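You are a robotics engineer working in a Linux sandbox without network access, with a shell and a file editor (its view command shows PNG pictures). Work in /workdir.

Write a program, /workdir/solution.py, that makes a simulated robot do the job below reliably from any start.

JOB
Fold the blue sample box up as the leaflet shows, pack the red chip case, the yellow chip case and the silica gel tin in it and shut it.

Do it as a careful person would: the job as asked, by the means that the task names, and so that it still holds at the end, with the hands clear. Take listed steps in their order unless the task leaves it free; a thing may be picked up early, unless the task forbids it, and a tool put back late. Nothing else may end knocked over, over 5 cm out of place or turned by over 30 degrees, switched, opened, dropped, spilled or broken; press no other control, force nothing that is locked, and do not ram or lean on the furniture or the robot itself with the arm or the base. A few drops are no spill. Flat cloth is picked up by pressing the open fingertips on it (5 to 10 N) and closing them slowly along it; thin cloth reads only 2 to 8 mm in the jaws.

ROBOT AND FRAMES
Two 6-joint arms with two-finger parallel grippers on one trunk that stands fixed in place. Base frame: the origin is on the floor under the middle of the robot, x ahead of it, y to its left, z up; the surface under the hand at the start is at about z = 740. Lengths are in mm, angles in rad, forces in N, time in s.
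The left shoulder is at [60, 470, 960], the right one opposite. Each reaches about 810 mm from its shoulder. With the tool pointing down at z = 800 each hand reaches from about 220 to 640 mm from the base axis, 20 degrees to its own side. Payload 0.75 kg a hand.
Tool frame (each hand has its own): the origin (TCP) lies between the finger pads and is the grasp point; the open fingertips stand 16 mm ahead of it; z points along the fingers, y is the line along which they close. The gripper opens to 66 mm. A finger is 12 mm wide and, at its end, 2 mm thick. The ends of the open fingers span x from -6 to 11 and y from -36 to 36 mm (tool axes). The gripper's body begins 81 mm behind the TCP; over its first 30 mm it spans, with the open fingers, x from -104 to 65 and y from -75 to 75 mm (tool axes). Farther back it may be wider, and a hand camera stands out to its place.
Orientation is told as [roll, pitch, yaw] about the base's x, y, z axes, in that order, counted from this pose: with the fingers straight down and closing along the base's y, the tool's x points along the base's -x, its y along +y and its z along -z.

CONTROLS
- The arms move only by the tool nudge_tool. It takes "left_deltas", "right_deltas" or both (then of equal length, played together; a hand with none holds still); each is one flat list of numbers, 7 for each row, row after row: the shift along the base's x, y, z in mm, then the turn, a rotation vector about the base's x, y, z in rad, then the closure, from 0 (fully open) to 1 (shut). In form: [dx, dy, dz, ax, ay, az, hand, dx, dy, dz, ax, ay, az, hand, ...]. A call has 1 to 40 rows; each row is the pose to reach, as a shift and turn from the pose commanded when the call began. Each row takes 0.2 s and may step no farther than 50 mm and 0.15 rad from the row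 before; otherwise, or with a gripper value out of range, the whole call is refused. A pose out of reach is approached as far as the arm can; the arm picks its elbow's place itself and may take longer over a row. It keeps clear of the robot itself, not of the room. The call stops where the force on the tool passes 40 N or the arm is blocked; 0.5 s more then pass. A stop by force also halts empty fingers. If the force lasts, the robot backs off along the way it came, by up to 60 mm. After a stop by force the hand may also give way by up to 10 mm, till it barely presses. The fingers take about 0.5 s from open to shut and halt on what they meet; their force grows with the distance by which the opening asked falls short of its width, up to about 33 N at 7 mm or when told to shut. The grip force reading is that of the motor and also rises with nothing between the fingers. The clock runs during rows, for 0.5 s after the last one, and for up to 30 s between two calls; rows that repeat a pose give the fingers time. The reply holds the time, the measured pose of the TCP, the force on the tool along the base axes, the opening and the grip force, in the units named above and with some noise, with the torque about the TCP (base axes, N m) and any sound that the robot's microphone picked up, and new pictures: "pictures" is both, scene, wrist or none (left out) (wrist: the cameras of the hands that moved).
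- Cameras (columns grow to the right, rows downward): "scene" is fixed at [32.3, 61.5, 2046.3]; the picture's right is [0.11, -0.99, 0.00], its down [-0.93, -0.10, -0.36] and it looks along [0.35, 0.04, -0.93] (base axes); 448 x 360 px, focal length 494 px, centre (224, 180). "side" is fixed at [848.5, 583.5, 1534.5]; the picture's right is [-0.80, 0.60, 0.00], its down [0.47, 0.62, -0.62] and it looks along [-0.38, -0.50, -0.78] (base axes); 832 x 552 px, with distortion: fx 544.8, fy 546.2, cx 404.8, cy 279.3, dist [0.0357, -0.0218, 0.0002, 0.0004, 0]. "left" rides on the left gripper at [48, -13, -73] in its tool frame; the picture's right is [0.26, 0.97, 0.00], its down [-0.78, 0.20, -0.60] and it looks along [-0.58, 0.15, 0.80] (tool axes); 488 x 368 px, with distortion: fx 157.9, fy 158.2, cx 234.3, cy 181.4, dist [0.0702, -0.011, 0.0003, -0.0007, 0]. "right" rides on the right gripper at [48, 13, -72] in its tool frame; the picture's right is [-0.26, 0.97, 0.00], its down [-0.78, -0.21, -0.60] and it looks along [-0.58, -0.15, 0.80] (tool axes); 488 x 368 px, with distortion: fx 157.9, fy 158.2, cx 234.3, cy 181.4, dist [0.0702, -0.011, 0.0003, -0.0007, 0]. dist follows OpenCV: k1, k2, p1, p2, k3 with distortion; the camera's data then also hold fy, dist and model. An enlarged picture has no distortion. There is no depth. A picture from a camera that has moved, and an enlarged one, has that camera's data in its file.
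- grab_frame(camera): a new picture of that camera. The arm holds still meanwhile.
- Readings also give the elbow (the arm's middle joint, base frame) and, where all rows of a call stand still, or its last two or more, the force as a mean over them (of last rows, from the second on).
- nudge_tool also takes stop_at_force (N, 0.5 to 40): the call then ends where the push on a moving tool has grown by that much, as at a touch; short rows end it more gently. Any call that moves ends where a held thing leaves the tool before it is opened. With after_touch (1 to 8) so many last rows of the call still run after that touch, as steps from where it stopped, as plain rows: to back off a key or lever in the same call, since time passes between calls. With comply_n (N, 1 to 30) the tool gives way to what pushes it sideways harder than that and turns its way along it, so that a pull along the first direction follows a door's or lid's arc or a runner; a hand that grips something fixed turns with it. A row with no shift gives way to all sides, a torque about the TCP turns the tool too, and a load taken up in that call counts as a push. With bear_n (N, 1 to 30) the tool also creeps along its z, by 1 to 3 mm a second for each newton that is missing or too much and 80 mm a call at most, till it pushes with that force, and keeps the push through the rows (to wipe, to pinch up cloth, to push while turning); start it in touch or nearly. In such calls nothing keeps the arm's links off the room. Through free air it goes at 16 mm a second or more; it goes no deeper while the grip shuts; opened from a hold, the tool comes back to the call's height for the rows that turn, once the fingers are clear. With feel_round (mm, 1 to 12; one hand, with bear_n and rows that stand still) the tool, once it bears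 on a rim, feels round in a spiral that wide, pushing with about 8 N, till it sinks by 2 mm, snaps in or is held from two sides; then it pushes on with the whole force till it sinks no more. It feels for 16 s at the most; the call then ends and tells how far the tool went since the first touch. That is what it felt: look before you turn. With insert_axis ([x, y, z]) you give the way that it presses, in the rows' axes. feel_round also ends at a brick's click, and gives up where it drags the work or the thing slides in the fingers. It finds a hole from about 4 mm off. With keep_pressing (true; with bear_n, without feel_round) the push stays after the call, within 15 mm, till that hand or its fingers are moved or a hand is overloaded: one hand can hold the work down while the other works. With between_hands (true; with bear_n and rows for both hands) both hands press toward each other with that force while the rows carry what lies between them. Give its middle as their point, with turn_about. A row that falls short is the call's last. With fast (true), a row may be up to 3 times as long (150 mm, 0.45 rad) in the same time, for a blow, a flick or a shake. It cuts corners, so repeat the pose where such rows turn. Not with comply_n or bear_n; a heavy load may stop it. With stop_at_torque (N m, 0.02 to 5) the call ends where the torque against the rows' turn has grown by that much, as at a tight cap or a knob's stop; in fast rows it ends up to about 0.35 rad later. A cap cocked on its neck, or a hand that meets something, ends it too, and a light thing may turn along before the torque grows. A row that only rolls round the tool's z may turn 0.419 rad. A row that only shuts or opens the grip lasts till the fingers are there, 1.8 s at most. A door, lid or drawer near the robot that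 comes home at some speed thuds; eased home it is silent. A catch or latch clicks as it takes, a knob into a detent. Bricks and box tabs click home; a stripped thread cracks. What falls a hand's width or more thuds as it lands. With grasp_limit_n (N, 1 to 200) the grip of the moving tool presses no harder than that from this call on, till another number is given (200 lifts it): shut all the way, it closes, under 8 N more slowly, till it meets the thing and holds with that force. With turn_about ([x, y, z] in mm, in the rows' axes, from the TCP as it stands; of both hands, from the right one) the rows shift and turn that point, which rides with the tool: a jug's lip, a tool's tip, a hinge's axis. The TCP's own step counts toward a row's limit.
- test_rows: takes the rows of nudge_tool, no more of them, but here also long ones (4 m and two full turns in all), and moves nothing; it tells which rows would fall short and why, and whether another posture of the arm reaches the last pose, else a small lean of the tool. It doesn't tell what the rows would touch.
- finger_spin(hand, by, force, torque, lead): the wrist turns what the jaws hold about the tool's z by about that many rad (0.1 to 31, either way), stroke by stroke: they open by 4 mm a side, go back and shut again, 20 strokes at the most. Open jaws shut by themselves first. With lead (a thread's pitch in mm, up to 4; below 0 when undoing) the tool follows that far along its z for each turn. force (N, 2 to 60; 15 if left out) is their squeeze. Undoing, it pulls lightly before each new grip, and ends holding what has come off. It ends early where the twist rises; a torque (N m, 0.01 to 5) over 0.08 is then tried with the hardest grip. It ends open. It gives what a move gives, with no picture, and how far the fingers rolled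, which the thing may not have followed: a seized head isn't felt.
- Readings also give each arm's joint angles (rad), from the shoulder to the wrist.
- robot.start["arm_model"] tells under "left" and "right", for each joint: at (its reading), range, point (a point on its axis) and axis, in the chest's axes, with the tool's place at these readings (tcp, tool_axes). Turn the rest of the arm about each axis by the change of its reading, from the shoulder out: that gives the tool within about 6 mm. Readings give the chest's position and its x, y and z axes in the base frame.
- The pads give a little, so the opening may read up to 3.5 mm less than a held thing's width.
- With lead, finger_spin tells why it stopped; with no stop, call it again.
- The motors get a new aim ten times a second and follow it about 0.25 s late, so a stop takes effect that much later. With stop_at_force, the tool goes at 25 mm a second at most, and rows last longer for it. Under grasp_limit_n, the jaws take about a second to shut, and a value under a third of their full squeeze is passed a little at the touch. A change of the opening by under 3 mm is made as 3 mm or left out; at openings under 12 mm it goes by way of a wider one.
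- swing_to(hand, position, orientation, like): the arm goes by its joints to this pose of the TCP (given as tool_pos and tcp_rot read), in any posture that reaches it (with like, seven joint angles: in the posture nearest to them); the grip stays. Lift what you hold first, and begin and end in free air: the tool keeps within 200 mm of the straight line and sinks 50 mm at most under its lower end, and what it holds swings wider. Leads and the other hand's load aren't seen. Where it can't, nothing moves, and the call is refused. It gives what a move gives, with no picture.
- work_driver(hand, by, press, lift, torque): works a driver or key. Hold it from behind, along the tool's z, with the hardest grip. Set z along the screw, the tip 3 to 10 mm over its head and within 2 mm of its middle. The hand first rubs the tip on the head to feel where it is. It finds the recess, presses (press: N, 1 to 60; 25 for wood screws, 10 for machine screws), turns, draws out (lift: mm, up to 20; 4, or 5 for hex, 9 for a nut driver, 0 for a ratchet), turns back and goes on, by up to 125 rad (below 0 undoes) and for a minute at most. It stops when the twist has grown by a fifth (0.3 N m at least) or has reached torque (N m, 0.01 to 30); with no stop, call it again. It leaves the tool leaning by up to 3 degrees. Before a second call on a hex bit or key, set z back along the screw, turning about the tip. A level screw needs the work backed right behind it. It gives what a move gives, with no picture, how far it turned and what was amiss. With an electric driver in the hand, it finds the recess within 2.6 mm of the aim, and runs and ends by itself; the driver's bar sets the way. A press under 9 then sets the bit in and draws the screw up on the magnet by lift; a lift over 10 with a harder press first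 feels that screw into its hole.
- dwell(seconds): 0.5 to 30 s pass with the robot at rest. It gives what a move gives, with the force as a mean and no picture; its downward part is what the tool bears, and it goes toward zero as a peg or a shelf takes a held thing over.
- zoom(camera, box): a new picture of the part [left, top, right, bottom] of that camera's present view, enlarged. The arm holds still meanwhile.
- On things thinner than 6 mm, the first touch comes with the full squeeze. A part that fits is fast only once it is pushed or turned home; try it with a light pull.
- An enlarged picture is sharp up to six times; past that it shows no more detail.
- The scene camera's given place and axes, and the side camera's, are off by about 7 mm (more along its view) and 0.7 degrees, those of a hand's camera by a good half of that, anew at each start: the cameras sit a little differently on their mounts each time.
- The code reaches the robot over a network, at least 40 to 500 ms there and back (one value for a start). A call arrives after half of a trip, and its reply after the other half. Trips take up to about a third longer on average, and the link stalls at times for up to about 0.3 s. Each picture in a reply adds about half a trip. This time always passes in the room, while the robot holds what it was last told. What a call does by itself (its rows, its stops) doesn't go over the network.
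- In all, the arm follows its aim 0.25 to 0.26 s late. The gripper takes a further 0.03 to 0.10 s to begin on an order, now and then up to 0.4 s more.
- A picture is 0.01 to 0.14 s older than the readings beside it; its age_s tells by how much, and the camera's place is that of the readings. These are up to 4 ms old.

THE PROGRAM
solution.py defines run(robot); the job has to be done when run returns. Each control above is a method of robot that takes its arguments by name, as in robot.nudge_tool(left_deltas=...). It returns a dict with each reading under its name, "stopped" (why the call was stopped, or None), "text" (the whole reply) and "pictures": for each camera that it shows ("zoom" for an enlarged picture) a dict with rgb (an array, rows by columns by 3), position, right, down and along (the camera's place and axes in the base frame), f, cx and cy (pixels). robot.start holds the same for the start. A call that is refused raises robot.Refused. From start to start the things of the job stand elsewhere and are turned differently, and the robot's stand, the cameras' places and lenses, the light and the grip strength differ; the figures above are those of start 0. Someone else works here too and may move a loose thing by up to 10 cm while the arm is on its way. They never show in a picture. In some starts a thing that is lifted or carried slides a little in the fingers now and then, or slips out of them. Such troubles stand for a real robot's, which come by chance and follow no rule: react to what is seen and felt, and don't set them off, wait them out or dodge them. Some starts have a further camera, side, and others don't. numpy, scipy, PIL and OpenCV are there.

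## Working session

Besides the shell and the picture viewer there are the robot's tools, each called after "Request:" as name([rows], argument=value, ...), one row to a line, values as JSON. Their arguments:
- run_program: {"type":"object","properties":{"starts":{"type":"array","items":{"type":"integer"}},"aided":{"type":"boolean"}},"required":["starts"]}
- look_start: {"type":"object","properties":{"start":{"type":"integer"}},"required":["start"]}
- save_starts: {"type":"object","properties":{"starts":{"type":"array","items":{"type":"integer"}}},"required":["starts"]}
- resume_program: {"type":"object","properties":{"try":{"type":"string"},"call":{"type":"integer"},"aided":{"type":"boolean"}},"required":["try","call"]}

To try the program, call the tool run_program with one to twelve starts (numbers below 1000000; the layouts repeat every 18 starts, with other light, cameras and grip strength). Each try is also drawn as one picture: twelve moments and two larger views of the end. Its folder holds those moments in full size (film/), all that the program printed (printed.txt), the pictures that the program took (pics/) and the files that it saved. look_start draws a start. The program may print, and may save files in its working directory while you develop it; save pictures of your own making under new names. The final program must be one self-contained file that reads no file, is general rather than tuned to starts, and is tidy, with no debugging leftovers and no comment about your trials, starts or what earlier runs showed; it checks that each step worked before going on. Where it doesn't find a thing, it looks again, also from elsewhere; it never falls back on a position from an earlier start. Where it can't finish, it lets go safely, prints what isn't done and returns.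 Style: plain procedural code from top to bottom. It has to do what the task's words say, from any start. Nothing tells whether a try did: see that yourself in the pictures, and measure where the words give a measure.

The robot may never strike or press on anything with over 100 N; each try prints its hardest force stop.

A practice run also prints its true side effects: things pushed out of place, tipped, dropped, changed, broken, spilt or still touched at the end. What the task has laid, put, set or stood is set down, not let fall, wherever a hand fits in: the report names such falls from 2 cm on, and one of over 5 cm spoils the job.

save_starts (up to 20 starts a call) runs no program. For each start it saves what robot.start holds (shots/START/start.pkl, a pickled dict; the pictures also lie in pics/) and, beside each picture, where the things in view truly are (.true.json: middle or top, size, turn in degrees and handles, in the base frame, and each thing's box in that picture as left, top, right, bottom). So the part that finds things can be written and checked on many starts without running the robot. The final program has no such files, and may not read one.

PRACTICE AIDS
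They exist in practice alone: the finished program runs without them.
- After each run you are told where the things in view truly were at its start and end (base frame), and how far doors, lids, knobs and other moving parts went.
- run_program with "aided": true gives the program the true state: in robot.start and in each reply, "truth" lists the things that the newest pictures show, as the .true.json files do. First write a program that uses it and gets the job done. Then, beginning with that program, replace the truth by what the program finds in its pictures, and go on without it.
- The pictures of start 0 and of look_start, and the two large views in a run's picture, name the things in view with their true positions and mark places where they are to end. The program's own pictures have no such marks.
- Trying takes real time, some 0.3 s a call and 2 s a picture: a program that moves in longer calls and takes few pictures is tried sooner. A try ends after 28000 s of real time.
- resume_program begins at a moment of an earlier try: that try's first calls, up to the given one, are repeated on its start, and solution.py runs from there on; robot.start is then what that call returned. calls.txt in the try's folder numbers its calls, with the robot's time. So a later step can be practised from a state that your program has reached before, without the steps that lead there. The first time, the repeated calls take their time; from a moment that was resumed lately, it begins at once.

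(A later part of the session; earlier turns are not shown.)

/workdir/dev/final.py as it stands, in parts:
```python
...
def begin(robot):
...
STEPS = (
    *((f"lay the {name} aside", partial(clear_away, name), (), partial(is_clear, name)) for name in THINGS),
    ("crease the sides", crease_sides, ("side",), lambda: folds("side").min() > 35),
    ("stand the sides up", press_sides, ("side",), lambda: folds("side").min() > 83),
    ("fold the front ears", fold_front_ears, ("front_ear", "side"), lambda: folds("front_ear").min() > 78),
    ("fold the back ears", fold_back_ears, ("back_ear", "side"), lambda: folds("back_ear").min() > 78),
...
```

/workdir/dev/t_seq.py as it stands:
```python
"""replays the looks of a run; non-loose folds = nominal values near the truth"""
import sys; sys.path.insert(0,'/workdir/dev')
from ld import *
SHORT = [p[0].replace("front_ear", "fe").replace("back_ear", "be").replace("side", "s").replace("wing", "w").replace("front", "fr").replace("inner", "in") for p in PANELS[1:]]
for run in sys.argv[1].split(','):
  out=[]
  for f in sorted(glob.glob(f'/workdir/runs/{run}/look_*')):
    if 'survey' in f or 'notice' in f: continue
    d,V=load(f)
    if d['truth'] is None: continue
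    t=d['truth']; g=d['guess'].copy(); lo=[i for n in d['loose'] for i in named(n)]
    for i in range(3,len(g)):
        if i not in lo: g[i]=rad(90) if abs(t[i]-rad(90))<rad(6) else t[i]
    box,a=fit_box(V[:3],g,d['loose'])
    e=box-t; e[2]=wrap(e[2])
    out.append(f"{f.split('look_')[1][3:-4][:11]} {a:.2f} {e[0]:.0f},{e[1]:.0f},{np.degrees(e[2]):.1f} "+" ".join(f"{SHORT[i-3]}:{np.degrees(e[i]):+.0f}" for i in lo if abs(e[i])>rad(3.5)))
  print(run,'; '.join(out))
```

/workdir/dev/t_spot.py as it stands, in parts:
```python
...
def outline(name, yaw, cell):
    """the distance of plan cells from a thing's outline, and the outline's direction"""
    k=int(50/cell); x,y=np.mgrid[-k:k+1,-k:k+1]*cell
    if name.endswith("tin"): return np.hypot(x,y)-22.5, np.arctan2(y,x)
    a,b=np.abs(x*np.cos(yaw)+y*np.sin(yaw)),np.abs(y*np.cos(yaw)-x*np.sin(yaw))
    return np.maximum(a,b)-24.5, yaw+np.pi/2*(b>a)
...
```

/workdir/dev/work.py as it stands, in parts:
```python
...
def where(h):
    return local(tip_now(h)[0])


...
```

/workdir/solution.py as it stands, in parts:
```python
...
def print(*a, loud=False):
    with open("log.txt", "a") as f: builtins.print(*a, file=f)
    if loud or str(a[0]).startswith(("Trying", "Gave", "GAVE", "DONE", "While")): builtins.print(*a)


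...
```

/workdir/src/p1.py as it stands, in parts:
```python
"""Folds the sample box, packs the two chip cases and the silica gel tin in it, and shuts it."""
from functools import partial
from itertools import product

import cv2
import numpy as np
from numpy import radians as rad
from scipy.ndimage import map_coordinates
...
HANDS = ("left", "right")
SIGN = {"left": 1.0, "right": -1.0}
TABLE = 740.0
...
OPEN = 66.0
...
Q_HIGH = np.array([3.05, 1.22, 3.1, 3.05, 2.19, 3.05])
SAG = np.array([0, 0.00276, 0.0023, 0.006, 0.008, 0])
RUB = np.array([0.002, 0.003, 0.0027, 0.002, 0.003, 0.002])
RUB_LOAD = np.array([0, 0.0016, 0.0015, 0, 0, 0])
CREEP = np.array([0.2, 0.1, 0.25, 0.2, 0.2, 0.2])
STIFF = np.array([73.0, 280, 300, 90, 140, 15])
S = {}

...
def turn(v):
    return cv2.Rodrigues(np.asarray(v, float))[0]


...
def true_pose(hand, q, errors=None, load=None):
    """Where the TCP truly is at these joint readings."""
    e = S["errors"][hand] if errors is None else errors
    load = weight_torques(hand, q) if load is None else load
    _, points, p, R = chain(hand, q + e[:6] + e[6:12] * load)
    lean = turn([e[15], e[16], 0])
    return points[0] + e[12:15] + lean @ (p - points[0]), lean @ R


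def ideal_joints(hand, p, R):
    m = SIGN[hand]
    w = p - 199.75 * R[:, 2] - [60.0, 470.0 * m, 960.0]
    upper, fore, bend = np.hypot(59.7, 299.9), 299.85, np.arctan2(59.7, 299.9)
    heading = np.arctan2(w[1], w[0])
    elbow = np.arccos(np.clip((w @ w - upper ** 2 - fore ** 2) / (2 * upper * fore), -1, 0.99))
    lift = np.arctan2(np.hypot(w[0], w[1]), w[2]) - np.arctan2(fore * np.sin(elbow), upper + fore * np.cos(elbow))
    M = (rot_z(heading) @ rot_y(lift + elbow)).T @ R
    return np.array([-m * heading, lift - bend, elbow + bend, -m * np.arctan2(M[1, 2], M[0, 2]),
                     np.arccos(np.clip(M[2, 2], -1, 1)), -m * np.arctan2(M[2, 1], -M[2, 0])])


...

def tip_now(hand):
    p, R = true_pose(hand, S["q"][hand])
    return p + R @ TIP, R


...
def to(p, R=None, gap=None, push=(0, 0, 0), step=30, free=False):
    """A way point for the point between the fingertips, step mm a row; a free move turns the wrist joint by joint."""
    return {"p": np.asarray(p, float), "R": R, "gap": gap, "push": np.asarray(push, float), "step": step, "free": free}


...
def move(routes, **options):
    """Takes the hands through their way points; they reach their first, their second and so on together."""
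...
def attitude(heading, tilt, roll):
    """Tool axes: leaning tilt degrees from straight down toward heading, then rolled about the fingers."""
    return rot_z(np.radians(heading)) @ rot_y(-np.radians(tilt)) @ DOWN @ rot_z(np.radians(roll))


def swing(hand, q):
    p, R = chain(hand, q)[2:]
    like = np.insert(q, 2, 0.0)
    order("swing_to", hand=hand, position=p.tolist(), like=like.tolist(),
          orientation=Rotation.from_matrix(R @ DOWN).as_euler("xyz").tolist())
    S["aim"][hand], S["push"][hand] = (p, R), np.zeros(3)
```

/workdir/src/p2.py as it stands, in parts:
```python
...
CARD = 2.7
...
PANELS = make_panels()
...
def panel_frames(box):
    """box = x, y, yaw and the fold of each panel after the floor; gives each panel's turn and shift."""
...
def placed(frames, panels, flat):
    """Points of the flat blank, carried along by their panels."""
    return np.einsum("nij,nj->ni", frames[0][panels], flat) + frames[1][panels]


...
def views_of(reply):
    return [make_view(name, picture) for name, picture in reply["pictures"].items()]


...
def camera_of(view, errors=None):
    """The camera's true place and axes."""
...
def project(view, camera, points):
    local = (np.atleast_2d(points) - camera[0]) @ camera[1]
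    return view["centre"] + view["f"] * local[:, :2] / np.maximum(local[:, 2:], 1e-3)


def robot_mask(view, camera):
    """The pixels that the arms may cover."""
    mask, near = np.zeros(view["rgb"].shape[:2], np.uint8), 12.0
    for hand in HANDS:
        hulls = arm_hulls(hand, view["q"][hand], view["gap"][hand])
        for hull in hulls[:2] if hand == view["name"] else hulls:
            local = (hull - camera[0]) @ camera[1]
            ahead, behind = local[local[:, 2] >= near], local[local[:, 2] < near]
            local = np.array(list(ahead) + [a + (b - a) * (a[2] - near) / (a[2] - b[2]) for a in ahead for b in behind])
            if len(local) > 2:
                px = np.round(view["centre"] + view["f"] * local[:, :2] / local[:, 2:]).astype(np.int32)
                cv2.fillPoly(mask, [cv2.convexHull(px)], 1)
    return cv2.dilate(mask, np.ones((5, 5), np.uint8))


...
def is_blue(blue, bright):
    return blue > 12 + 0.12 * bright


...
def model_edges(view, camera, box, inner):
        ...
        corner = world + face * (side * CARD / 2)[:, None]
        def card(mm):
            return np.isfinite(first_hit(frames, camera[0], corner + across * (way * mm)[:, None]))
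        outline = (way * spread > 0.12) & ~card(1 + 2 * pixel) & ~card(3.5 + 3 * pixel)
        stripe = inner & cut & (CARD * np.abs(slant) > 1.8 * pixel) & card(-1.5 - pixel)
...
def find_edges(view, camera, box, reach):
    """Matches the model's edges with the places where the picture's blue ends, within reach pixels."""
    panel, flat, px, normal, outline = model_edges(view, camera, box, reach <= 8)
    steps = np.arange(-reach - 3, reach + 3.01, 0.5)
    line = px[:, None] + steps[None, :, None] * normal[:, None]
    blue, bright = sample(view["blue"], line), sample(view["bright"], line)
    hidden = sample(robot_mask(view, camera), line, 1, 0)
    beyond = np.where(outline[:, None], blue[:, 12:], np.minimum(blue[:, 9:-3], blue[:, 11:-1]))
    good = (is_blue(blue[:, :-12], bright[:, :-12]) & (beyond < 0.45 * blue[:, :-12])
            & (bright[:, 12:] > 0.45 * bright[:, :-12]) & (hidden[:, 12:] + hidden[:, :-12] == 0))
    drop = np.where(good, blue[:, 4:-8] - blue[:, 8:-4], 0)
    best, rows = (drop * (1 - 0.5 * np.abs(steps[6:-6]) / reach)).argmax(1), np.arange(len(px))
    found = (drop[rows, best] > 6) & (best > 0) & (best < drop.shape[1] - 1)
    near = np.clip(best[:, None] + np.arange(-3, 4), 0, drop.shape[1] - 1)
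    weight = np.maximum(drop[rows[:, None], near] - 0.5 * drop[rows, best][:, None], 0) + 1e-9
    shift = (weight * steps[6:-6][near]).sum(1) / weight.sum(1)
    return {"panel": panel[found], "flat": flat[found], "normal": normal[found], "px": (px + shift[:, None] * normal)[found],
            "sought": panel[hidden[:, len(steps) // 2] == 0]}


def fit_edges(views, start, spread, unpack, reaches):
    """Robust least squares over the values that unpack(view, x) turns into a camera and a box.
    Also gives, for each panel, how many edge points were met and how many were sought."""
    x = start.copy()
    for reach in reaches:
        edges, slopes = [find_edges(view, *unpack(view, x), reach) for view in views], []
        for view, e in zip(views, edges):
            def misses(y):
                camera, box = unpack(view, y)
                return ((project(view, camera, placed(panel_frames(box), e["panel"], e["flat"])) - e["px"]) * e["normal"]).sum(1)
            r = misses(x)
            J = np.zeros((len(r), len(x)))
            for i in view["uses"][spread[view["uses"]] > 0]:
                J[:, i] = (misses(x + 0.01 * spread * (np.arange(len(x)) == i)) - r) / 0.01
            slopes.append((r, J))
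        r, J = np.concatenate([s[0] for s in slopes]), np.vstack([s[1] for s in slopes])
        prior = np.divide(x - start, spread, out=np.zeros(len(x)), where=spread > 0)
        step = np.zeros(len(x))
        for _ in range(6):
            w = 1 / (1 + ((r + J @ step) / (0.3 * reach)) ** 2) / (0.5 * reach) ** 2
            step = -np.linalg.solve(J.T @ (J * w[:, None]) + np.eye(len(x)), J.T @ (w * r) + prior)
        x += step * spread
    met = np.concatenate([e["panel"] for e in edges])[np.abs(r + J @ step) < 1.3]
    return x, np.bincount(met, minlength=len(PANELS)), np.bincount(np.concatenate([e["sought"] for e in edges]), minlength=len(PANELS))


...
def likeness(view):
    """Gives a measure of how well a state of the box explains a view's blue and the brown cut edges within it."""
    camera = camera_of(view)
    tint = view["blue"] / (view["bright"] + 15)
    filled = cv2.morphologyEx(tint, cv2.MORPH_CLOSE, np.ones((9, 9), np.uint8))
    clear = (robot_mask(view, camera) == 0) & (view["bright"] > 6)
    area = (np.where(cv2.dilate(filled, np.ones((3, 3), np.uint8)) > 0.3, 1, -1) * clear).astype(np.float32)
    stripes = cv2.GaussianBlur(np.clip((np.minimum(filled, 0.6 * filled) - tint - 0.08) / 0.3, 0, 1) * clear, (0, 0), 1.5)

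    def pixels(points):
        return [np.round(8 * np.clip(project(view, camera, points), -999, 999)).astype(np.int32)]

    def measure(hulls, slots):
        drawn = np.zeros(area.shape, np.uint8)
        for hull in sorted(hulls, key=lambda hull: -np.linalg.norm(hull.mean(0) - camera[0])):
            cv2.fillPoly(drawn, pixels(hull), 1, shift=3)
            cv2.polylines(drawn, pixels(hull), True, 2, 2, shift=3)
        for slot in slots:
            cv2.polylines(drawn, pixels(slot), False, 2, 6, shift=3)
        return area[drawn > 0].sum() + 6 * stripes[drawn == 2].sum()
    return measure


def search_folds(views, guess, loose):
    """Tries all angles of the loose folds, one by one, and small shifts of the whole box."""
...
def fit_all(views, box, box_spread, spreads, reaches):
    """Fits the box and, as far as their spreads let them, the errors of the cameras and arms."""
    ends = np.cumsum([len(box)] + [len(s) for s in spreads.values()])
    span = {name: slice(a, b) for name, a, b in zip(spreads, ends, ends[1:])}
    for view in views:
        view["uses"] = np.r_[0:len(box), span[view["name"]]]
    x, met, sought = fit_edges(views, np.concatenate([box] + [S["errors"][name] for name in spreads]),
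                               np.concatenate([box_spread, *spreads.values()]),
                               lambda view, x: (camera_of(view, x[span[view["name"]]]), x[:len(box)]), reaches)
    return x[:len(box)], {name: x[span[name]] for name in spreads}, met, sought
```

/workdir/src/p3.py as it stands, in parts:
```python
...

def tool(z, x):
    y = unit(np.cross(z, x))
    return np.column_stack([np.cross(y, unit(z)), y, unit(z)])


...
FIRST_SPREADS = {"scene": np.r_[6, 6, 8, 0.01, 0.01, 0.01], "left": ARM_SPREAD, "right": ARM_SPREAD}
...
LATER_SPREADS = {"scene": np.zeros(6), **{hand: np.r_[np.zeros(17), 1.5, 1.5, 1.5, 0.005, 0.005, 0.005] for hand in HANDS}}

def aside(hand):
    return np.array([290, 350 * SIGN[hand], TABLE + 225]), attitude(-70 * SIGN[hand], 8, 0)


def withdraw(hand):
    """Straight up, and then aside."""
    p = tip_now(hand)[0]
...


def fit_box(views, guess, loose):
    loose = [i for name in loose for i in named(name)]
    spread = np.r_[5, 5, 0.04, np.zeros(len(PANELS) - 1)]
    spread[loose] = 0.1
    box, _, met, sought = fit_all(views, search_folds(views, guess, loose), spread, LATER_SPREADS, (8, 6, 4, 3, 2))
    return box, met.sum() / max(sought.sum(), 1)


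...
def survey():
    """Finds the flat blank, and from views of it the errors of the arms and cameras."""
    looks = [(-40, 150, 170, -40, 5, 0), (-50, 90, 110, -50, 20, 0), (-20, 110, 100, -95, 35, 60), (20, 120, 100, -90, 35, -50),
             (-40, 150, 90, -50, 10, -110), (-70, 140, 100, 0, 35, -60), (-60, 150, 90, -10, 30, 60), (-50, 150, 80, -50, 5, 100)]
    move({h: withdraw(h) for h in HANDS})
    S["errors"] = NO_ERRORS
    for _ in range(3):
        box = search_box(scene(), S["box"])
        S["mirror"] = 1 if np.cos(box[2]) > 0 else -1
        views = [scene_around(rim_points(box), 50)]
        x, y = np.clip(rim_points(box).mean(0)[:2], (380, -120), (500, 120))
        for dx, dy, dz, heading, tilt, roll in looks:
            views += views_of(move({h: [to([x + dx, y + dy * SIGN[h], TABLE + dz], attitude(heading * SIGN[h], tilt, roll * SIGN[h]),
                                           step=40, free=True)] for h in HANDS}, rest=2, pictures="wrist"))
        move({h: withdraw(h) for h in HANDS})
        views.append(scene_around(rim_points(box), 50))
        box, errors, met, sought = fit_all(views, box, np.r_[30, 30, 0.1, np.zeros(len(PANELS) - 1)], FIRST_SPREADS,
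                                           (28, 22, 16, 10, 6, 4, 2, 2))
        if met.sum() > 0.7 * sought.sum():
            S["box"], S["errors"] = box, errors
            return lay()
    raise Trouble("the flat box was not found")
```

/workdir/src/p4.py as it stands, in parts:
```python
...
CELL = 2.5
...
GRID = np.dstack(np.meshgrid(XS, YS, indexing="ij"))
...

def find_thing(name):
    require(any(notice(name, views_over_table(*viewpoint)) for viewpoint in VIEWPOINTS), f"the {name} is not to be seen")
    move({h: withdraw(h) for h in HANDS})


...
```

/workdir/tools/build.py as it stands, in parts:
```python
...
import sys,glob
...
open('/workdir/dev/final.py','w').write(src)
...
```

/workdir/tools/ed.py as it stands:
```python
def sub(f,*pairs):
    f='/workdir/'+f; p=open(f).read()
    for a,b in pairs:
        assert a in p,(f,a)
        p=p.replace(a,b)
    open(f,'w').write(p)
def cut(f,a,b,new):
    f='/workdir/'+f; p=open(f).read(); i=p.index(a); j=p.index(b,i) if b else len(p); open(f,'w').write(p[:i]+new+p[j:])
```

Request:
resume_program(try="062_start16", call=194, aided=true)

```text
start 16: the program ran to its end; ended at 552 s after 29 calls; force stops 0; side effects: none; picture: runs/066_start16/film.png
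truly, at the start (base frame, mm): blue sample box middle [449.0, 100.0, 741.0], turned 160.0 degrees; red chip case middle [498.0, -258.0, 749.0], turned 76.0 degrees; blue sample box inside top [449.0, 98.0, 743.0], turned 160.0 degrees; yellow chip case middle [527.0, -453.0, 749.0], turned 101.0 degrees; silica gel tin middle [511.0, 377.0, 748.0], turned -115.0 degrees; blue sample box right side middle [349.0, 137.0, 741.0], turned to -0.0 degrees (shut 90.0, open 0.0); blue sample box right back ear middle [310.0, 32.0, 741.0], turned to 0.0 degrees (shut 90.0, open 0.0); blue sample box right front ear middle [388.0, 243.0, 741.0], turned to -0.0 degrees (shut 90.0, open 0.0); blue sample box back wall middle [411.0, -5.0, 741.0], turned to -0.0 degrees (shut 90.0, open 0.0); blue sample box front wall middle [488.0, 205.0, 741.0], turned to -0.0 degrees (shut 90.0, open 0.0); blue sample box wall top middle [498.0, 232.0, 741.0], turned to -0.0 degrees (shut 90.0, open 0.0); blue sample box right lid wing middle [282.0, -75.0, 741.0], turned to 0.0 degrees (shut 90.0, open 0.0); blue sample box lid flap middle [338.0, -202.0, 741.0], turned to 0.0 degrees (shut 90.0, open 0.0); blue sample box lid middle [374.0, -106.0, 741.0], turned to 0.0 degrees (shut 90.0, open 0.0); blue sample box inner wall middle [508.0, 259.0, 741.0], turned to -0.0 degrees (shut 90.0, open 0.0); blue sample box left side middle [550.0, 63.0, 741.0], turned to -0.0 degrees (shut 90.0, open 0.0)
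truly, at the end (base frame, mm): blue sample box middle [414.0, -3.0, 742.0], turned -176.0 degrees; red chip case middle [569.0, -378.0, 749.0], turned 101.0 degrees; blue sample box inside top [414.0, -4.0, 743.0], turned -176.0 degrees; yellow chip case middle [527.0, -453.0, 749.0], turned 101.0 degrees; silica gel tin middle [511.0, 377.0, 748.0], turned -115.0 degrees; blue sample box right lid wing middle [335.0, -232.0, 742.0], turned to 0.2 degrees (shut 90.0, open 0.0); blue sample box lid flap middle [439.0, -323.0, 742.0], turned to 0.0 degrees (shut 90.0, open 0.0); blue sample box lid middle [431.0, -221.0, 741.0], turned to 0.0 degrees (shut 90.0, open 0.0); blue sample box right back ear middle [367.0, -92.0, 768.0], turned to 85.7 degrees (shut 90.0, open 0.0); blue sample box wall top middle [407.0, 81.0, 793.0], turned to 80.1 degrees (shut 90.0, open 0.0); blue sample box right front ear middle [355.0, 76.0, 768.0], turned to 89.6 degrees (shut 90.0, open 0.0); blue sample box back wall middle [423.0, -115.0, 742.0], turned to -0.0 degrees (shut 90.0, open 0.0); blue sample box left lid wing middle [528.0, -217.0, 742.0], turned to 0.1 degrees (shut 90.0, open 0.0); blue sample box front wall middle [407.0, 84.0, 767.0], turned to 89.5 degrees (shut 90.0, open 0.0); blue sample box inner wall middle [408.0, 77.0, 768.0], turned to 99.0 degrees (shut 90.0, open 0.0); blue sample box left back ear middle [474.0, -85.0, 768.0], turned to 82.9 degrees (shut 90.0, open 0.0)
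truly, parts that move: blue sample box right side turns from 90 (shut) to 0 (open) degrees: -0 at the start, -0 to 91.2 on the way, 88.7 at the end; blue sample box right back ear turns from 90 (shut) to 0 (open) degrees: 0 at the start, 0 to 85.8 on the way, 85.7 at the end; blue sample box right front ear turns from 90 (shut) to 0 (open) degrees: -0 at the start, -0 to 106 on the way, 89.6 at the end; blue sample box back wall turns from 90 (shut) to 0 (open) degrees: -0 at the start, -0 to -0 on the way, -0 at the end; blue sample box front wall turns from 90 (shut) to 0 (open) degrees: -0 at the start, -0 to 91.4 on the way, 89.5 at the end; blue sample box wall top turns from 90 (shut) to 0 (open) degrees: -0 at the start, -0 to 97.3 on the way, 80.1 at the end; blue sample box right lid wing turns from 90 (shut) to 0 (open) degrees: 0 at the start, 0 to 0.2 on the way, 0.2 at the end; blue sample box lid flap turns from 90 (shut) to 0 (open) degrees: 0 at the start, 0 to 0 on the way, 0 at the end
```

```bash
cd /workdir; cut -c1-180 runs/066_start16/log.txt | head -24
```

```text
== roll_front call 194
  c197 t496 | r [-25,27,6] e[-1,3,2] F[-3,4,24] g35.3 | (414,-3,-175) 
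  c199 t501 | l [33,-205,26] e[-1,0,1] F[0,0,0] g0.0 | (414,-3,-175) 
  c201 t507 | l [35,-120,69] e[1,-2,0] F[0,0,0] g36.0 | (414,-2,-175) fr+85 top+6 in+6 fe- 89 fe+ 89
  c203 t512 | l [32,-86,56] e[-2,1,5] F[-7,-6,20] g35.8 | (414,-2,-175) fr+91 top+71 in+12 fe- 106 fe+ 108
  c205 t516 | l [32,-90,51] e[-2,-1,0] F[-5,0,17] g36.5 | (414,-2,-175) fr+86 top+93 in+10 s- 90 fe- 96 s+ 91 fe+ 98
  c207 t519 | l [38,-80,40] e[4,-2,5] F[0,0,8] g56.4 | (414,-3,-175) fr+91 top+82 in+34 fe- 100 fe+ 99
  c209 t523 | l [36,-76,12] e[2,0,3] F[3,6,3] g30.7 | (414,-3,-175) fr+89 top+97 in+61 fe- 90 fe+ 90
  c211 t528 | l [36,-83,13] e[2,0,5] F[-1,-1,2] g8.4 | (414,-2,-176) top+73 in+107 s- 88 s+ 88
  c213 t530 | l [35,-83,19] e[1,0,-1] F[1,2,-1] g16.3 | (414,-2,-176) top+76 in+103
  c215 t533 | l [34,-83,20] e[0,0,0] F[2,2,0] g9.1 | (414,-2,-176) 
     heard click, click
  c217 t536 | l [33,-83,8] e[-1,0,-4] F[1,1,8] g8.9 | (414,-2,-176) top+80 in+100
  c219 t540 | l [34,-83,111] e[0,0,1] F[3,4,1] g36.0 | (414,-2,-176) 
  c221 t544 | r [-25,29,108] e[-1,3,-2] F[1,-1,-1] g35.3 | (414,-3,-176) 
 look11 t552 (414,-3,-176) fr+90 top+80 in+99 s- 89 fe- 90 be- 86 s+ 89 fe+ 90 be+ 83 | err 6.2,-6.2,0.1 top:-6 fe-:-6 be-:+10 be+:+6  cpu2
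== crease_back call 223
```

```bash
cd /workdir; python3 tools/build.py final; python3 -m pyflakes solution.py 2>&1 | head; python3 - <<'E'
import ast,re
src=open('solution.py').read(); t=ast.parse(src)
names=[n.name for n in t.body if isinstance(n,(ast.FunctionDef,ast.ClassDef))]
for n in t.body:
    if isinstance(n,ast.Assign):
        names+=[x.id for tg in n.targets for x in ast.walk(tg) if isinstance(x,ast.Name)]
for n in names:
    c=len(re.findall(r'\b'+n+r'\b',src))
    if c<2: print('unused',n)
for f in ast.walk(t):
    if isinstance(f,ast.FunctionDef):
        st={x.id for x in ast.walk(f) if isinstance(x,ast.Name) and isinstance(x.ctx,ast.Store)}|{a.arg for a in f.args.args}
        ld={x.id for x in ast.walk(f) if isinstance(x,ast.Name) and isinstance(x.ctx,ast.Load)}
        if st-ld-{'_'}: print(f.name,st-ld-{'_'})
L=src.split('\n'); print(len(L), 'lines;', [sum(len(l)>w for l in L) for w in (110,120,130,140)])
print([f.name for f in t.body if isinstance(f,ast.FunctionDef) and not ast.get_docstring(f)])
E
which black autopep8 yapf ruff 2>/dev/null
```

```text
python3.13: No module named pyflakes
unused run
1604 lines; [121, 69, 32, 15]
['require', 'unit', 'turn', 'turn_of', 'rot_x', 'rot_y', 'rot_z', 'wrap', 'torques', 'weight_torques', 'ideal_joints', 'read_pose', 'order', 'tip_now', 'has_missed', 'swing', 'both_halves', 'panel_at', 'rim_points', 'box_hulls', 'folds', 'block', 'views_of', 'scene', 'project', 'sample', 'is_blue', 'way_to', 'tool', 'cos_sin', 'aside', 'fit_box', 'mean_over', 'views_over_table', 'find_thing', 'distance_to_things', 'rise', 'side_pose', 'slot_lean', 'fold_front_ears', 'fold_back_ears', 'front_point', 'hold_floor', 'on_thing', 'is_clear', 'is_packed', 'begin', 'attempt', 'prepare', 'run']
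```

```bash
cd /workdir; awk 'length>125{print FILENAME":"FNR": "$0}' src/p[0-9].py
```

```text
src/p2.py:155:     least = min((600 - stretch) / 1.5, 1.5 * (q[4] - 10), 2 * (122 - q[4]), 172 - np.abs(q[[2, 3, 5]]).max(), 2 * (68 - q[1]),
src/p2.py:164:     return min([least] + [(points @ faces[:, :3].T + faces[:, 3]).max(1).min(initial=99) + extra for points, faces, extra in rooms])
src/p2.py:176:         maps = cv2.initUndistortRectifyMap(K, np.asarray(picture["dist"], float), None, ideal, rgb.shape[1::-1], cv2.CV_32FC1)
src/p2.py:278:             found.append([RIM_PANEL[i], *(RIM_AT[i] + [0, 0, side[i] * CARD / 2]), *corner[i], *along[i], *(way * across[i]), outline[i]])
src/p2.py:283:     return found[:, 0].astype(int), found[:, 1:4], px, normal / (np.linalg.norm(normal, axis=1)[:, None] + 1e-9), found[:, 13] > 0
src/p2.py:315:                 return ((project(view, camera, placed(panel_frames(box), e["panel"], e["flat"])) - e["px"]) * e["normal"]).sum(1)
src/p2.py:329:     return x, np.bincount(met, minlength=len(PANELS)), np.bincount(np.concatenate([e["sought"] for e in edges]), minlength=len(PANELS))
src/p2.py:336:     score = np.where(is_blue(view["blue"], view["bright"]), 1, -1).astype(np.float32) * (robot_mask(view, camera_of(view)) == 0)
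src/p3.py:94:     looks = [(-40, 150, 170, -40, 5, 0), (-50, 90, 110, -50, 20, 0), (-20, 110, 100, -95, 35, 60), (20, 120, 100, -90, 35, -50),
src/p3.py:95:              (-40, 150, 90, -50, 10, -110), (-70, 140, 100, 0, 35, -60), (-60, 150, 90, -10, 30, 60), (-50, 150, 80, -50, 5, 100)]
src/p3.py:104:             views += views_of(move({h: [to([x + dx, y + dy * SIGN[h], TABLE + dz], attitude(heading * SIGN[h], tilt, roll * SIGN[h]),
src/p4.py:21:     return cv2.filter2D(image.astype(np.float32), -1, pattern.astype(np.float32), borderType=cv2.BORDER_CONSTANT) / np.abs(pattern).sum()
src/p4.py:65:     reply = move({h: withdraw(h)[:1] + [to([x, y * SIGN[h], TABLE + 225], attitude(heading * SIGN[h], 10, 0), OPEN, step=45, free=True)]
src/p4.py:81:         slope = np.linalg.norm(np.gradient(cv2.GaussianBlur(np.log(rgb + 0.07), (0, 0), 2), CELL, axis=(0, 1)), axis=0).max(2)
src/p4.py:87:     plain = cv2.morphologyEx((seen & ~edged) | cv2.dilate(blank, np.ones((15, 15), np.uint8)), cv2.MORPH_OPEN, np.ones((7, 7), np.uint8))
src/p4.py:89:     bare = cv2.morphologyEx((parts == np.median(parts[blank > 0])).astype(np.uint8), cv2.MORPH_CLOSE, np.ones((5, 5), np.uint8))
src/p4.py:95:     S["tall"] = np.array([[x, y, TABLE + z] for x, y in GRID[::6, ::6][tall[::6, ::6]] for z in (50, 85, 120, 155)]).reshape(-1, 3)
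src/p4.py:99:     return np.min([np.linalg.norm(places - place[:2], axis=-1) for name, place in S["things"].items() if name != but], axis=0)
src/p5.py:68:     hand, s, *grip = max(product(HANDS, (-1, 1), (-20, 10, 40), (-45, -25, 0, 25, 45), (-1, 1)), key=lambda option: room(*option))
src/p5.py:94:     """The lower corners of the fingertips stand on either side of the strip between the slots, so far ahead of their middle."""
src/p5.py:112:             move({hand: [to(p + 3 * backward + UP, gap=gap, push=pull * backward - 10 * UP, step=1) for gap in (OPEN, 59, OPEN)]}, rest=2)
src/p5.py:170:     move({lid_hand: [to(*near(5, 1), step=8)], front_hand: [to(*far(25, 0, -70), OPEN, free=True), to(*far(25, -50, -25), step=15)]})
src/p5.py:174:     move({h: [to(*pose(fold, z)) for fold, z in ((30, 45), (40, 35), (50, 25), (60, 12), (70, 4), (82, 3), (95, 3))] for h, pose in hands})
src/p5.py:176:     move({h: [to(*pose(fold, 2)) for fold in (85, 75, 65)] + leave(lambda depth=25: pose(58, 2, depth)) for h, pose in hands})
src/p5.py:182:     return to(B(s * (crease[0] + r * c + 3 * n), crease[1], CARD / 2 + r * n - 3 * c), push=force * D(-s * n, 0, c), **options)
src/p5.py:192:                   pusher: [above(B(s * 150, 0, 0), A(54 + 90 * s, 44, 90 * s), 0), to(B(s * 150, 0, 70), step=25), to(B(s * 140, 0, 22), step=15)]})
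src/p5.py:193:             move({pusher: [at(fold, 42, np.interp(fold, (50, 90, 130, 140), (0, 3, 4, 7)), step=8) for fold in range(40, 141, 10)]}, rest=2)
src/p5.py:197:             move({pusher: [at(fold, 42, force, step=12) for fold, force in ((140, 4), (125, 2), (110, 1), (95, 0), (80, 0), (70, 0))]
src/p5.py:223:             move({holder: [to(*pose(), push=D(2 * s, 0, -6))], pusher: [above(p, R, 0, 120), to(p + 40 * UP, step=25), to(p, step=15)]})
src/p5.py:270:     move({front_hand: [one_tip(-1, *front_point(fold, r), 55, OPEN, step=14) for fold, r in path[3:0:-1]] + [one_tip(-1, -230, 25, 55, OPEN)]})
src/p5.py:278:     move({hand: [one_tip(1, *front_point(fold, r), tilt, 0, step=8) for fold, r, tilt in ((15, 98, 42), (28, 91, 42), (42, 83, 40), (55, 76, 35))]
src/p5.py:285:     move({hand: [one_tip(1, v, z, 5, 56, push=D(0, -pull, -4), step=6) for v, z, pull in ((-55, 51, 0), (-47, 45, 0), (-50, 37, 2.5))]})
src/p5.py:318:             move({front_hand: [to(B(34, -83, 18), push=-10 * UP, step=2), to(B(34, -83, 12), push=-(10 + 0.8 * squeeze) * UP, step=1)]}, rest=2)
src/p5.py:344:     move({lid_hand: [pitched(p, push=-7 * UP, step=20) for p in pitches], front_hand: [to(under(p), step=30) for p in pitches]})
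src/p5.py:346:     move({lid_hand: [pitched(p, step=15) for p in pitches], front_hand: [to(under(p) + D(0, -1.5, -1) * (80 - p), step=40) for p in pitches]})
src/p5.py:372:     move({lid_hand: [to(*flap(back, fold), step=20) for back, fold in ((14, 112), (22, 92), (slope, 76))] + leave(lambda depth=24: flap(slope, 74, depth))})
src/p5.py:409:             move({pusher: [at(fold, 31, force, step=12) for fold, force in ((150, 4), (125, 2), (100, 0), (70, 0))] + [at(65, 100, step=20)]})
src/p5.py:410:             move({holder: [to(on_lid(share), step=12) for share in (0, 0.4, 0.8)] + [to(on_lid(1, 70), step=20), to(B(-s * 130, 200, 160))]})
src/p5.py:431:     """One hand raises the back wall and lowers the lid; the other holds the box, tucks the flap in and presses the lid home."""
src/p5.py:435:     move({front_hand: hold(B(0, -83, 54), A(90, 42, 180), 56), lid_hand: [above(B(0, 380, 0), A(-82, 84, -90), 0, 190), to(B(0, 350, 84))]})
src/p5.py:437:                      to(B(0, 150, 65), A(-82, 77, -90), 57, push=D(0, -2, 0), step=6), straddle(16, 2, 2, step=8), straddle(18, 2, 5, step=4)]})
src/p5.py:439:     move({front_hand: [to(B(0, -83, 56), step=4), to(B(0, -125, 70), step=10), to(B(0, -125, 145), step=15), on_flap(60, flap, off=14, step=10)]})
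src/p5.py:441:     for tuck in (((60, flap, 0), (60, 0.6 * flap + 44, 2), (61, 0.3 * flap + 77, 3), (63, 112, 4)), ((68, 115, 4), (73, 115, 4), (78, 113, 4))):
src/p5.py:442:         move({front_hand: [on_flap(*stage, step=3) for stage in tuck], lid_hand: [straddle(lid, spring + 1, force) for lid, _, force in tuck]})
src/p5.py:445:     move({front_hand: [to(B(0, -100, 68), step=5), to(B(0, -95, 110), step=15), to(B(0, -55, 100), step=15)], lid_hand: [straddle(84, 12, 1)]})
src/p5.py:446:     move({front_hand: [to(B(0, -55, 55), step=6), to(B(0, -55, 53), push=-15 * UP)], lid_hand: [straddle(86, 4), straddle(86)]})
src/p6.py:5: BUSY = np.array([(200, -100), (300, -200), (430, -245), (520, -225), (655, 130), (655, 235), (560, 320), (380, 360), (240, 250)])
src/p6.py:15:     others = [[x, y, TABLE] + block((-25, 0, 25), (-25, 0, 25), (18,)) @ rot_z(yaw).T for other, (x, y, yaw) in S["things"].items() if other != name]
src/p6.py:30:         (here, taking), (there, laying) = best(hand, [S["things"][name]], tilt, OPEN), best(hand, goals(hand), tilt, THINGS[name] + 10)
src/p6.py:68:     move({hand: [to(start, step=5)] + [to(p, turn(min(k / 8, 1) * turn_of(R1 @ R0.T)) @ R0, step=20) for k, p in enumerate(way)]})
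src/p6.py:74:     if not look_down(hand, [to(p + 25 * UP, step=10), to(p + 25 * UP - 60 * R1[:, 2], step=20), to(p + 25 * UP - 60 * R1[:, 2], gap=OPEN)], name, goal, 90):
src/p6.py:109:     """The chip cases go side by side at the front of the tray and the tin behind them, all clear of the wings and the flap."""
src/p6.py:112:     slots = [(0, 48)] if name == TIN else [(s * u, -15) for s in (-1, 1) for u in ((20, 30, 40) if beside_another else (40,))]
```

```bash
cd /workdir; cp -r src /tmp/src_before; cp solution.py /tmp/sol_before.py; cat tools/dry2.py | head -70
```

```text
"""dry run of the steps: dry2.py start [step,step]"""
import sys,json,glob,time; sys.path.insert(0,'/workdir/dev')
import final as P
from final import *
from scipy.optimize import nnls
np.set_printoptions(suppress=True,precision=0,linewidth=200)
PLATE=block((-300,180),(-650,650),(760,835))
def dist(Pp,Q):
    lo=np.maximum(Pp.min(0)-Q.max(0),Q.min(0)-Pp.max(0)).max()
    if lo>40: return lo
    Dd=(Pp[:,None]-Q[None]).reshape(-1,3)
    w=nnls(np.vstack([Dd.T,1e4*np.ones(len(Dd))]),np.r_[0,0,0,1e4],maxiter=2000)[0]
    return np.linalg.norm(w@Dd)
NAMES=['f1','f2','rail','cam','d405','wrist','fore','upper']
info={'xmax':0,'rows':0,'low':[]}
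def fplay(paths,rest=1,**k):
    worst={}; line=[f.lineno for f in __import__('traceback').extract_stack() if f.filename.endswith('final.py')][:-1]
    for i in range(max(len(p) for p in paths.values())):
        qs=dict(S['q']); gaps=dict(S['gap'])
        for h,p in paths.items(): q,g,_=p[min(i,len(p)-1)]; qs[h]=q; gaps[h]=OPEN*(1-g)
        H={h:arm_hulls(h,qs[h],gaps[h]) for h in HANDS}; out={}
        for h in paths:
            out[h[0]+'-table']=min((c[:,2].min()-TABLE+6,n) for c,n in zip(H[h][2:],NAMES[2:]))
            out[h[0]+'-stand']=min((dist(c,PLATE),n) for c,n in zip(H[h][:7],NAMES))
            V=np.vstack(H[h][:7]); V=V[V[:,2]<TABLE+200]
            if len(V): out[h[0]+'-leaflet']=((660+0.25*(V[:,2]-TABLE)-V[:,0])[np.abs(V[:,1])<330].min(initial=99),'')
            info['low']+=[v for v in V if v[2]<TABLE+25]
        out['hands']=min((dist(a,b),n+'/'+m) for a,n in zip(H['left'],NAMES) for b,m in zip(H['right'],NAMES))
        for n,v in out.items():
            if n not in worst or v[0]<worst[n][0]: worst[n]=(*v,i)
    for h,p in paths.items():
        Q=np.degrees([c[0] for c in p])
        if np.abs(Q[:,4]).min()<11 or Q[:,4].min()<0: print('   SINGULAR',line,h,Q[:,4].min().round())
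        if (Q>np.degrees(Q_HIGH)-4).any() or (Q<np.degrees(Q_LOW)+4).any() or Q[:,2].min()<38: print('   LIMIT',line,h,Q.min(0).round(),Q.max(0).round())
        S['q'][h],S['grip'][h],S['push'][h]=p[-1]; S['gap'][h]=max(OPEN*(1-p[-1][1]),1.9); S['goal'][h]=tip_now(h)
        if k.get('grasp_limit_n')==14 and abs(S['gap'][h]-40)<1: S['gap'][h]=52
        if p[-1][1]==1-40/66 and len(paths)==1: S['gap'][h]=52
    if k.get('grasp_limit_n')==200 and k.get('pictures') is None and rest==4: S['gap'][h]=8
    if k.get('grasp_limit_n')==12: info['held']=True
    for h in paths:
        if S['grip'][h]<1: info['held']=False
        if info.get('held'): S['gap'][h]=info['size']
    bad={n:(round(v[0]),*v[1:]) for n,v in worst.items() if v[0]<12}
    if bad: print('   CLOSE',line,bad)
    info['rows']+=max(len(p) for p in paths.values())+5
    if 'grasp_limit_n' in k and k['grasp_limit_n']==8: S['clicks']=2
    return {'pictures':{}}
P.play=fplay; P.has_missed=lambda h:False
def flook(*l): P.move({h:withdraw(h) for h in HANDS}); lay()
P.look=flook
def fsurvey(): flook()
P.survey=fsurvey
P.notice=lambda *a:True; P.views_of=lambda r:[]
_plan=P.plan_transfer
def fplan(name,goals):
    r=_plan(name,goals); info['k']=info.get('k',0)+1; info['size']=THINGS[name]
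    near=np.vstack([rim_points(S['box']),S['tall']])
    d=lambda p,R,g:f"{p[:2].round()} h{np.degrees(np.arctan2(-R[1,0],-R[0,0])):.0f} t{np.degrees(np.arcsin(R[2,0])):.0f} e{ease(r[0],p,R,near,g):.0f}"
    if info['k']%2: print(r[0],d(*r[1],66),'->',d(*r[2],THINGS[name]+10))
    return r
P.plan_transfer=fplan
if __name__=='__main__':
  for n in sys.argv[1].split(','):
    T={t['name']:t for t in json.load(open(f'/workdir/shots/{n}/pics/000_scene.true.json'))['things']}
    b=T['blue sample box']; box=np.zeros(17); box[:3]=b['centre'][0],b['centre'][1],rad(b['yaw'])
    S.update(q={},gap={h:66 for h in HANDS},goal={},aim={},clicks=0,mirror=1 if np.cos(box[2])>0 else -1,box=box,grip={h:0. for h in HANDS},push={h:np.zeros(3) for h in HANDS},errors={'scene':np.zeros(6),'left':np.zeros(23),'right':np.zeros(23)})
    for h in HANDS: S['q'][h]=posture(h,*aside(h))
    lay(); print('start',n,b['centre'],b['yaw'])
    for f in glob.glob(f'/workdir/shots/{n}/pics/*.true.json'): T.update({t['name']:t for t in json.load(open(f))['things']})
    S['things']={k:np.array([*T[k]['centre'][:2],rad(T[k]['yaw'])]) for k in THINGS}
```

```bash
cd /workdir; sed -n 70,100p tools/dry2.py; PYTHONPATH=tools python3 - <<'E'
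from ed import *
sub('src/p1.py',
('''"""Folds the sample box, packs the two chip cases and the silica gel tin in it, and shuts it."""''',
'''"""Folds the sample box, packs the two chip cases and the silica gel tin in it, and shuts it.

The flat blank serves first as a gauge for the errors of the arms and cameras. After that the job is a list of
steps (STEPS, at the end): each is tried, checked in new pictures against a model of the box, and tried again if
need be. The card springs back, so every crease is bent well past the angle that it has to keep.
Lengths are in mm and forces in N; angles are in rad, but those of folds and of the hands' attitudes in degrees.
"""'''),
('S = {}\n','S = {}  # all that is known of the robot, the box and the things; see begin()\n'),
('''SAG = np.array([0, 0.00276, 0.0023, 0.006, 0.008, 0])
RUB = np.array([0.002, 0.003, 0.0027, 0.002, 0.003, 0.002])
RUB_LOAD = np.array([0, 0.0016, 0.0015, 0, 0, 0])
CREEP = np.array([0.2, 0.1, 0.25, 0.2, 0.2, 0.2])
STIFF = np.array([73.0, 280, 300, 90, 140, 15])
''','''SAG = np.array([0, 0.00276, 0.0023, 0.006, 0.008, 0])  # rad for each N m of the arm's weight
RUB = np.array([0.002, 0.003, 0.0027, 0.002, 0.003, 0.002])  # rad by which friction holds a joint back
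RUB_LOAD = np.array([0, 0.0016, 0.0015, 0, 0, 0])  # more of it for each N m of the arm's weight
CREEP = np.array([0.2, 0.1, 0.25, 0.2, 0.2, 0.2])  # the share of that lag that a resting joint makes up in a row
STIFF = np.array([73.0, 280, 300, 90, 140, 15])  # N m for each rad
'''),
('''    """Where the TCP truly is at these joint readings."""''',
'''    """Where the TCP truly is at these joint readings.
    An arm's errors are: six joint offsets, six joint flexes, the shoulder's shift and lean, the camera's shift and turn."""'''),
('''def ideal_joints(hand, p, R):
''','''def ideal_joints(hand, p, R):
    """The joints that would put the TCP of an arm without errors here."""
'''),
('''def tip_now(hand):
''','''def tip_now(hand):
    """The true place of the point between the fingertips, and the tool's axes."""
'''),
('''def swing(hand, q):
''','''def swing(hand, q):
    """Takes the arm into this posture by its joints."""
'''))
sub('src/p2.py',
('''    least = min((600 - stretch) / 1.5, 1.5 * (q[4] - 10), 2 * (122 - q[4]), 172 - np.abs(q[[2, 3, 5]]).max(), 2 * (68 - q[1]),
                (np.vstack''','''    least = min((600 - stretch) / 1.5, 1.5 * (q[4] - 10), 2 * (122 - q[4]), 172 - np.abs(q[[2, 3, 5]]).max(),
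                2 * (68 - q[1]), (np.vstack'''),
('''    return min([least] + [(points @ faces[:, :3].T + faces[:, 3]).max(1).min(initial=99) + extra for points, faces, extra in rooms])''',
'''    return min([least] + [(points @ faces[:, :3].T + faces[:, 3]).max(1).min(initial=99) + extra
                          for points, faces, extra in rooms])'''),
('''np.asarray(picture["dist"], float), None, ideal, rgb.shape[1::-1], cv2.CV_32FC1)''','''np.asarray(picture["dist"], float), None, ideal,
                                           rgb.shape[1::-1], cv2.CV_32FC1)'''),
('''side[i] * CARD / 2]), *corner[i], *along[i], *(way * across[i]), outline[i]])''','''side[i] * CARD / 2]),
                          *corner[i], *along[i], *(way * across[i]), outline[i]])'''),
('''    return found[:, 0].astype(int), found[:, 1:4], px, normal / (np.linalg.norm(normal, axis=1)[:, None] + 1e-9), found[:, 13] > 0''',
'''    normal /= np.linalg.norm(normal, axis=1)[:, None] + 1e-9
    return found[:, 0].astype(int), found[:, 1:4], px, normal, found[:, 13] > 0'''),
('''                return ((project(view, camera, placed(panel_frames(box), e["panel"], e["flat"])) - e["px"]) * e["normal"]).sum(1)''',
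'''                px = project(view, camera, placed(panel_frames(box), e["panel"], e["flat"]))
                return ((px - e["px"]) * e["normal"]).sum(1)'''),
('''    return x, np.bincount(met, minlength=len(PANELS)), np.bincount(np.concatenate([e["sought"] for e in edges]), minlength=len(PANELS))''',
'''    return x, met / max(sum(e["sought"] for e in edges), 1)'''),
('''    met = np.concatenate([e["panel"] for e in edges])[np.abs(r + J @ step) < 1.3]
''','''    met = np.count_nonzero(np.abs(r + J @ step) < 1.3)
'''),
('''Also gives, for each panel, how many edge points were met and how many were sought."""''','''Also gives the share of the edge points in sight that the fit meets."""'''),
('''    return {"panel": panel[found], "flat": flat[found], "normal": normal[found], "px": (px + shift[:, None] * normal)[found],
            "sought": panel[hidden[:, len(steps) // 2] == 0]}''','''    return {"panel": panel[found], "flat": flat[found], "normal": normal[found],
            "px": (px + shift[:, None] * normal)[found], "sought": np.count_nonzero(hidden[:, len(steps) // 2] == 0)}'''),
('''    x, met, sought = fit_edges(views, np.concatenate([box] + [S["errors"][name] for name in spreads]),
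                               np.concatenate([box_spread, *spreads.values()]),
                               lambda view, x: (camera_of(view, x[span[view["name"]]]), x[:len(box)]), reaches)
    return x[:len(box)], {name: x[span[name]] for name in spreads}, met, sought''',
'''    x, agreement = fit_edges(views, np.concatenate([box] + [S["errors"][name] for name in spreads]),
                             np.concatenate([box_spread, *spreads.values()]),
                             lambda view, x: (camera_of(view, x[span[view["name"]]]), x[:len(box)]), reaches)
    return x[:len(box)], {name: x[span[name]] for name in spreads}, agreement'''),
('''    score = np.where(is_blue(view["blue"], view["bright"]), 1, -1).astype(np.float32) * (robot_mask(view, camera_of(view)) == 0)''',
'''    clear = robot_mask(view, camera_of(view)) == 0
    score = np.where(is_blue(view["blue"], view["bright"]), 1, -1).astype(np.float32) * clear'''),
('''        def card(mm):
''','''
        def card(mm):
'''),
('np.minimum(filled, 0.6 * filled)','np.minimum(filled, 0.6 * filled)'))
sub('src/p3.py',
('''    box, _, met, sought = fit_all(views, search_folds(views, guess, loose), spread, LATER_SPREADS, (8, 6, 4, 3, 2))
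    return box, met.sum() / max(sought.sum(), 1)''','''    box, _, agreement = fit_all(views, search_folds(views, guess, loose), spread, LATER_SPREADS, (8, 6, 4, 3, 2))
    return box, agreement'''),
('''    looks = [(-40, 150, 170, -40, 5, 0), (-50, 90, 110, -50, 20, 0), (-20, 110, 100, -95, 35, 60), (20, 120, 100, -90, 35, -50),
             (-40, 150, 90, -50, 10, -110), (-70, 140, 100, 0, 35, -60), (-60, 150, 90, -10, 30, 60), (-50, 150, 80, -50, 5, 100)]''',
'''    looks = [(-40, 150, 170, -40, 5, 0), (-50, 90, 110, -50, 20, 0), (-20, 110, 100, -95, 35, 60),
             (20, 120, 100, -90, 35, -50), (-40, 150, 90, -50, 10, -110), (-70, 140, 100, 0, 35, -60),
             (-60, 150, 90, -10, 30, 60), (-50, 150, 80, -50, 5, 100)]'''),
('''            views += views_of(move({h: [to([x + dx, y + dy * SIGN[h], TABLE + dz], attitude(heading * SIGN[h], tilt, roll * SIGN[h]),
                                           step=40, free=True)] for h in HANDS}, rest=2, pictures="wrist"))''',
'''            routes = {h: [to([x + dx, y + dy * m, TABLE + dz], attitude(heading * m, tilt, roll * m), step=40, free=True)]
                      for h, m in SIGN.items()}
            views += views_of(move(routes, rest=2, pictures="wrist"))'''),
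('''        box, errors, met, sought = fit_all(views, box, np.r_[30, 30, 0.1, np.zeros(len(PANELS) - 1)], FIRST_SPREADS,
                                           (28, 22, 16, 10, 6, 4, 2, 2))
        if met.sum() > 0.7 * sought.sum():''','''        box, errors, agreement = fit_all(views, box, np.r_[30, 30, 0.1, np.zeros(len(PANELS) - 1)], FIRST_SPREADS,
                                         (28, 22, 16, 10, 6, 4, 2, 2))
        if agreement > 0.7:'''),
('''def tool(z, x):
''','''def tool(z, x):
    """Tool axes with the fingers along z and with their x as near to this as can be."""
'''),
('''def aside(hand):
''','''def aside(hand):
    """A pose out of the scene camera's way, from which the hand's camera sees the box."""
'''))
sub('src/p4.py',
('''    return cv2.filter2D(image.astype(np.float32), -1, pattern.astype(np.float32), borderType=cv2.BORDER_CONSTANT) / np.abs(pattern).sum()''',
'''    sums = cv2.filter2D(image.astype(np.float32), -1, pattern.astype(np.float32), borderType=cv2.BORDER_CONSTANT)
    return sums / np.abs(pattern).sum()'''),
('''    reply = move({h: withdraw(h)[:1] + [to([x, y * SIGN[h], TABLE + 225], attitude(heading * SIGN[h], 10, 0), OPEN, step=45, free=True)]
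                  for h in HANDS}, rest=2, pictures="wrist")''',
'''    routes = {h: [withdraw(h)[0], to([x, y * m, TABLE + 225], attitude(heading * m, 10, 0), OPEN, step=45, free=True)]
              for h, m in SIGN.items()}
    reply = move(routes, rest=2, pictures="wrist")'''),
('''def find_thing(name):
''','''def find_thing(name):
    """Searches the table from one viewpoint after another."""
'''),
('''        slope = np.linalg.norm(np.gradient(cv2.GaussianBlur(np.log(rgb + 0.07), (0, 0), 2), CELL, axis=(0, 1)), axis=0).max(2)''',
'''        smooth = cv2.GaussianBlur(np.log(rgb + 0.07), (0, 0), 2)
        slope = np.linalg.norm(np.gradient(smooth, CELL, axis=(0, 1)), axis=0).max(2)'''),
('''    plain = cv2.morphologyEx((seen & ~edged) | cv2.dilate(blank, np.ones((15, 15), np.uint8)), cv2.MORPH_OPEN, np.ones((7, 7), np.uint8))
    parts = cv2.connectedComponents(plain, connectivity=4)[1]
    bare = cv2.morphologyEx((parts == np.median(parts[blank > 0])).astype(np.uint8), cv2.MORPH_CLOSE, np.ones((5, 5), np.uint8))''',
'''    plain = cv2.morphologyEx((seen & ~edged) | cv2.dilate(blank, square(15)), cv2.MORPH_OPEN, square(7))
    parts = cv2.connectedComponents(plain, connectivity=4)[1]
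    bare = cv2.morphologyEx((parts == np.median(parts[blank > 0])).astype(np.uint8), cv2.MORPH_CLOSE, square(5))'''),
('''    S["tall"] = np.array([[x, y, TABLE + z] for x, y in GRID[::6, ::6][tall[::6, ::6]] for z in (50, 85, 120, 155)]).reshape(-1, 3)''',
'''    S["tall"] = np.array([[x, y, TABLE + z] for x, y in GRID[::6, ::6][tall[::6, ::6]]
                          for z in (50, 85, 120, 155)]).reshape(-1, 3)'''),
('''    return np.min([np.linalg.norm(places - place[:2], axis=-1) for name, place in S["things"].items() if name != but], axis=0)''',
'''    others = [place[:2] for name, place in S["things"].items() if name != but]
    return np.min([np.linalg.norm(places - other, axis=-1) for other in others], axis=0)'''))
import re
for f in ('src/p2.py','src/p4.py'):
    p=open(f).read(); p=re.sub(r'np\.ones\(\((\d+), \1\), np\.uint8\)',r'square(\1)',p); open(f,'w').write(p)
sub('src/p2.py',('def robot_mask(','''def square(size):
    return np.ones((size, size), np.uint8)


def robot_mask('''))
E
grep -n "met\b\|sought" src/*.py dev/t_look.py dev/t_seq.py | head
```

```text
    S['things']={k:np.array([*T[k]['centre'][:2],rad(T[k]['yaw'])]) for k in THINGS}
    bare=(GRID[...,0]<690)&(np.abs(GRID[...,1])<590)&(GRID[...,0]>220)&((n!='11')|((GRID[...,0]-190)*300+(GRID[...,1]+30)*260>8000))
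    S['bare']=CELL*cv2.distanceTransform(np.pad(bare.astype(np.uint8),1),cv2.DIST_L2,5)[1:-1,1:-1]; S['tall']=block((710,725),np.arange(-230,200,15),TABLE+np.array([50,85,120,155]))
    for title,step,loose,done in STEPS:
        if len(sys.argv)>2 and not any(w in title for w in sys.argv[2].split(',')):
            if done() or 'aside' in title or 'pack' in title: continue
            import io,contextlib
            with contextlib.redirect_stdout(io.StringIO()): step(); flook()
            continue
        if done(): continue
        print(title,info['rows'],end=' ' if hasattr(step,'func') else '\n')
        try: step()
        except Trouble as e: print('   TROUBLE',e,[f.lineno for f in __import__('traceback').extract_tb(e.__traceback__)])
        flook()
  np.save('/tmp/low.npy',np.array(info['low']))
src/p2.py:312:            "px": (px + shift[:, None] * normal)[found], "sought": np.count_nonzero(hidden[:, len(steps) // 2] == 0)}
src/p2.py:338:    met = np.count_nonzero(np.abs(r + J @ step) < 1.3)
src/p2.py:339:    return x, met / max(sum(e["sought"] for e in edges), 1)
```

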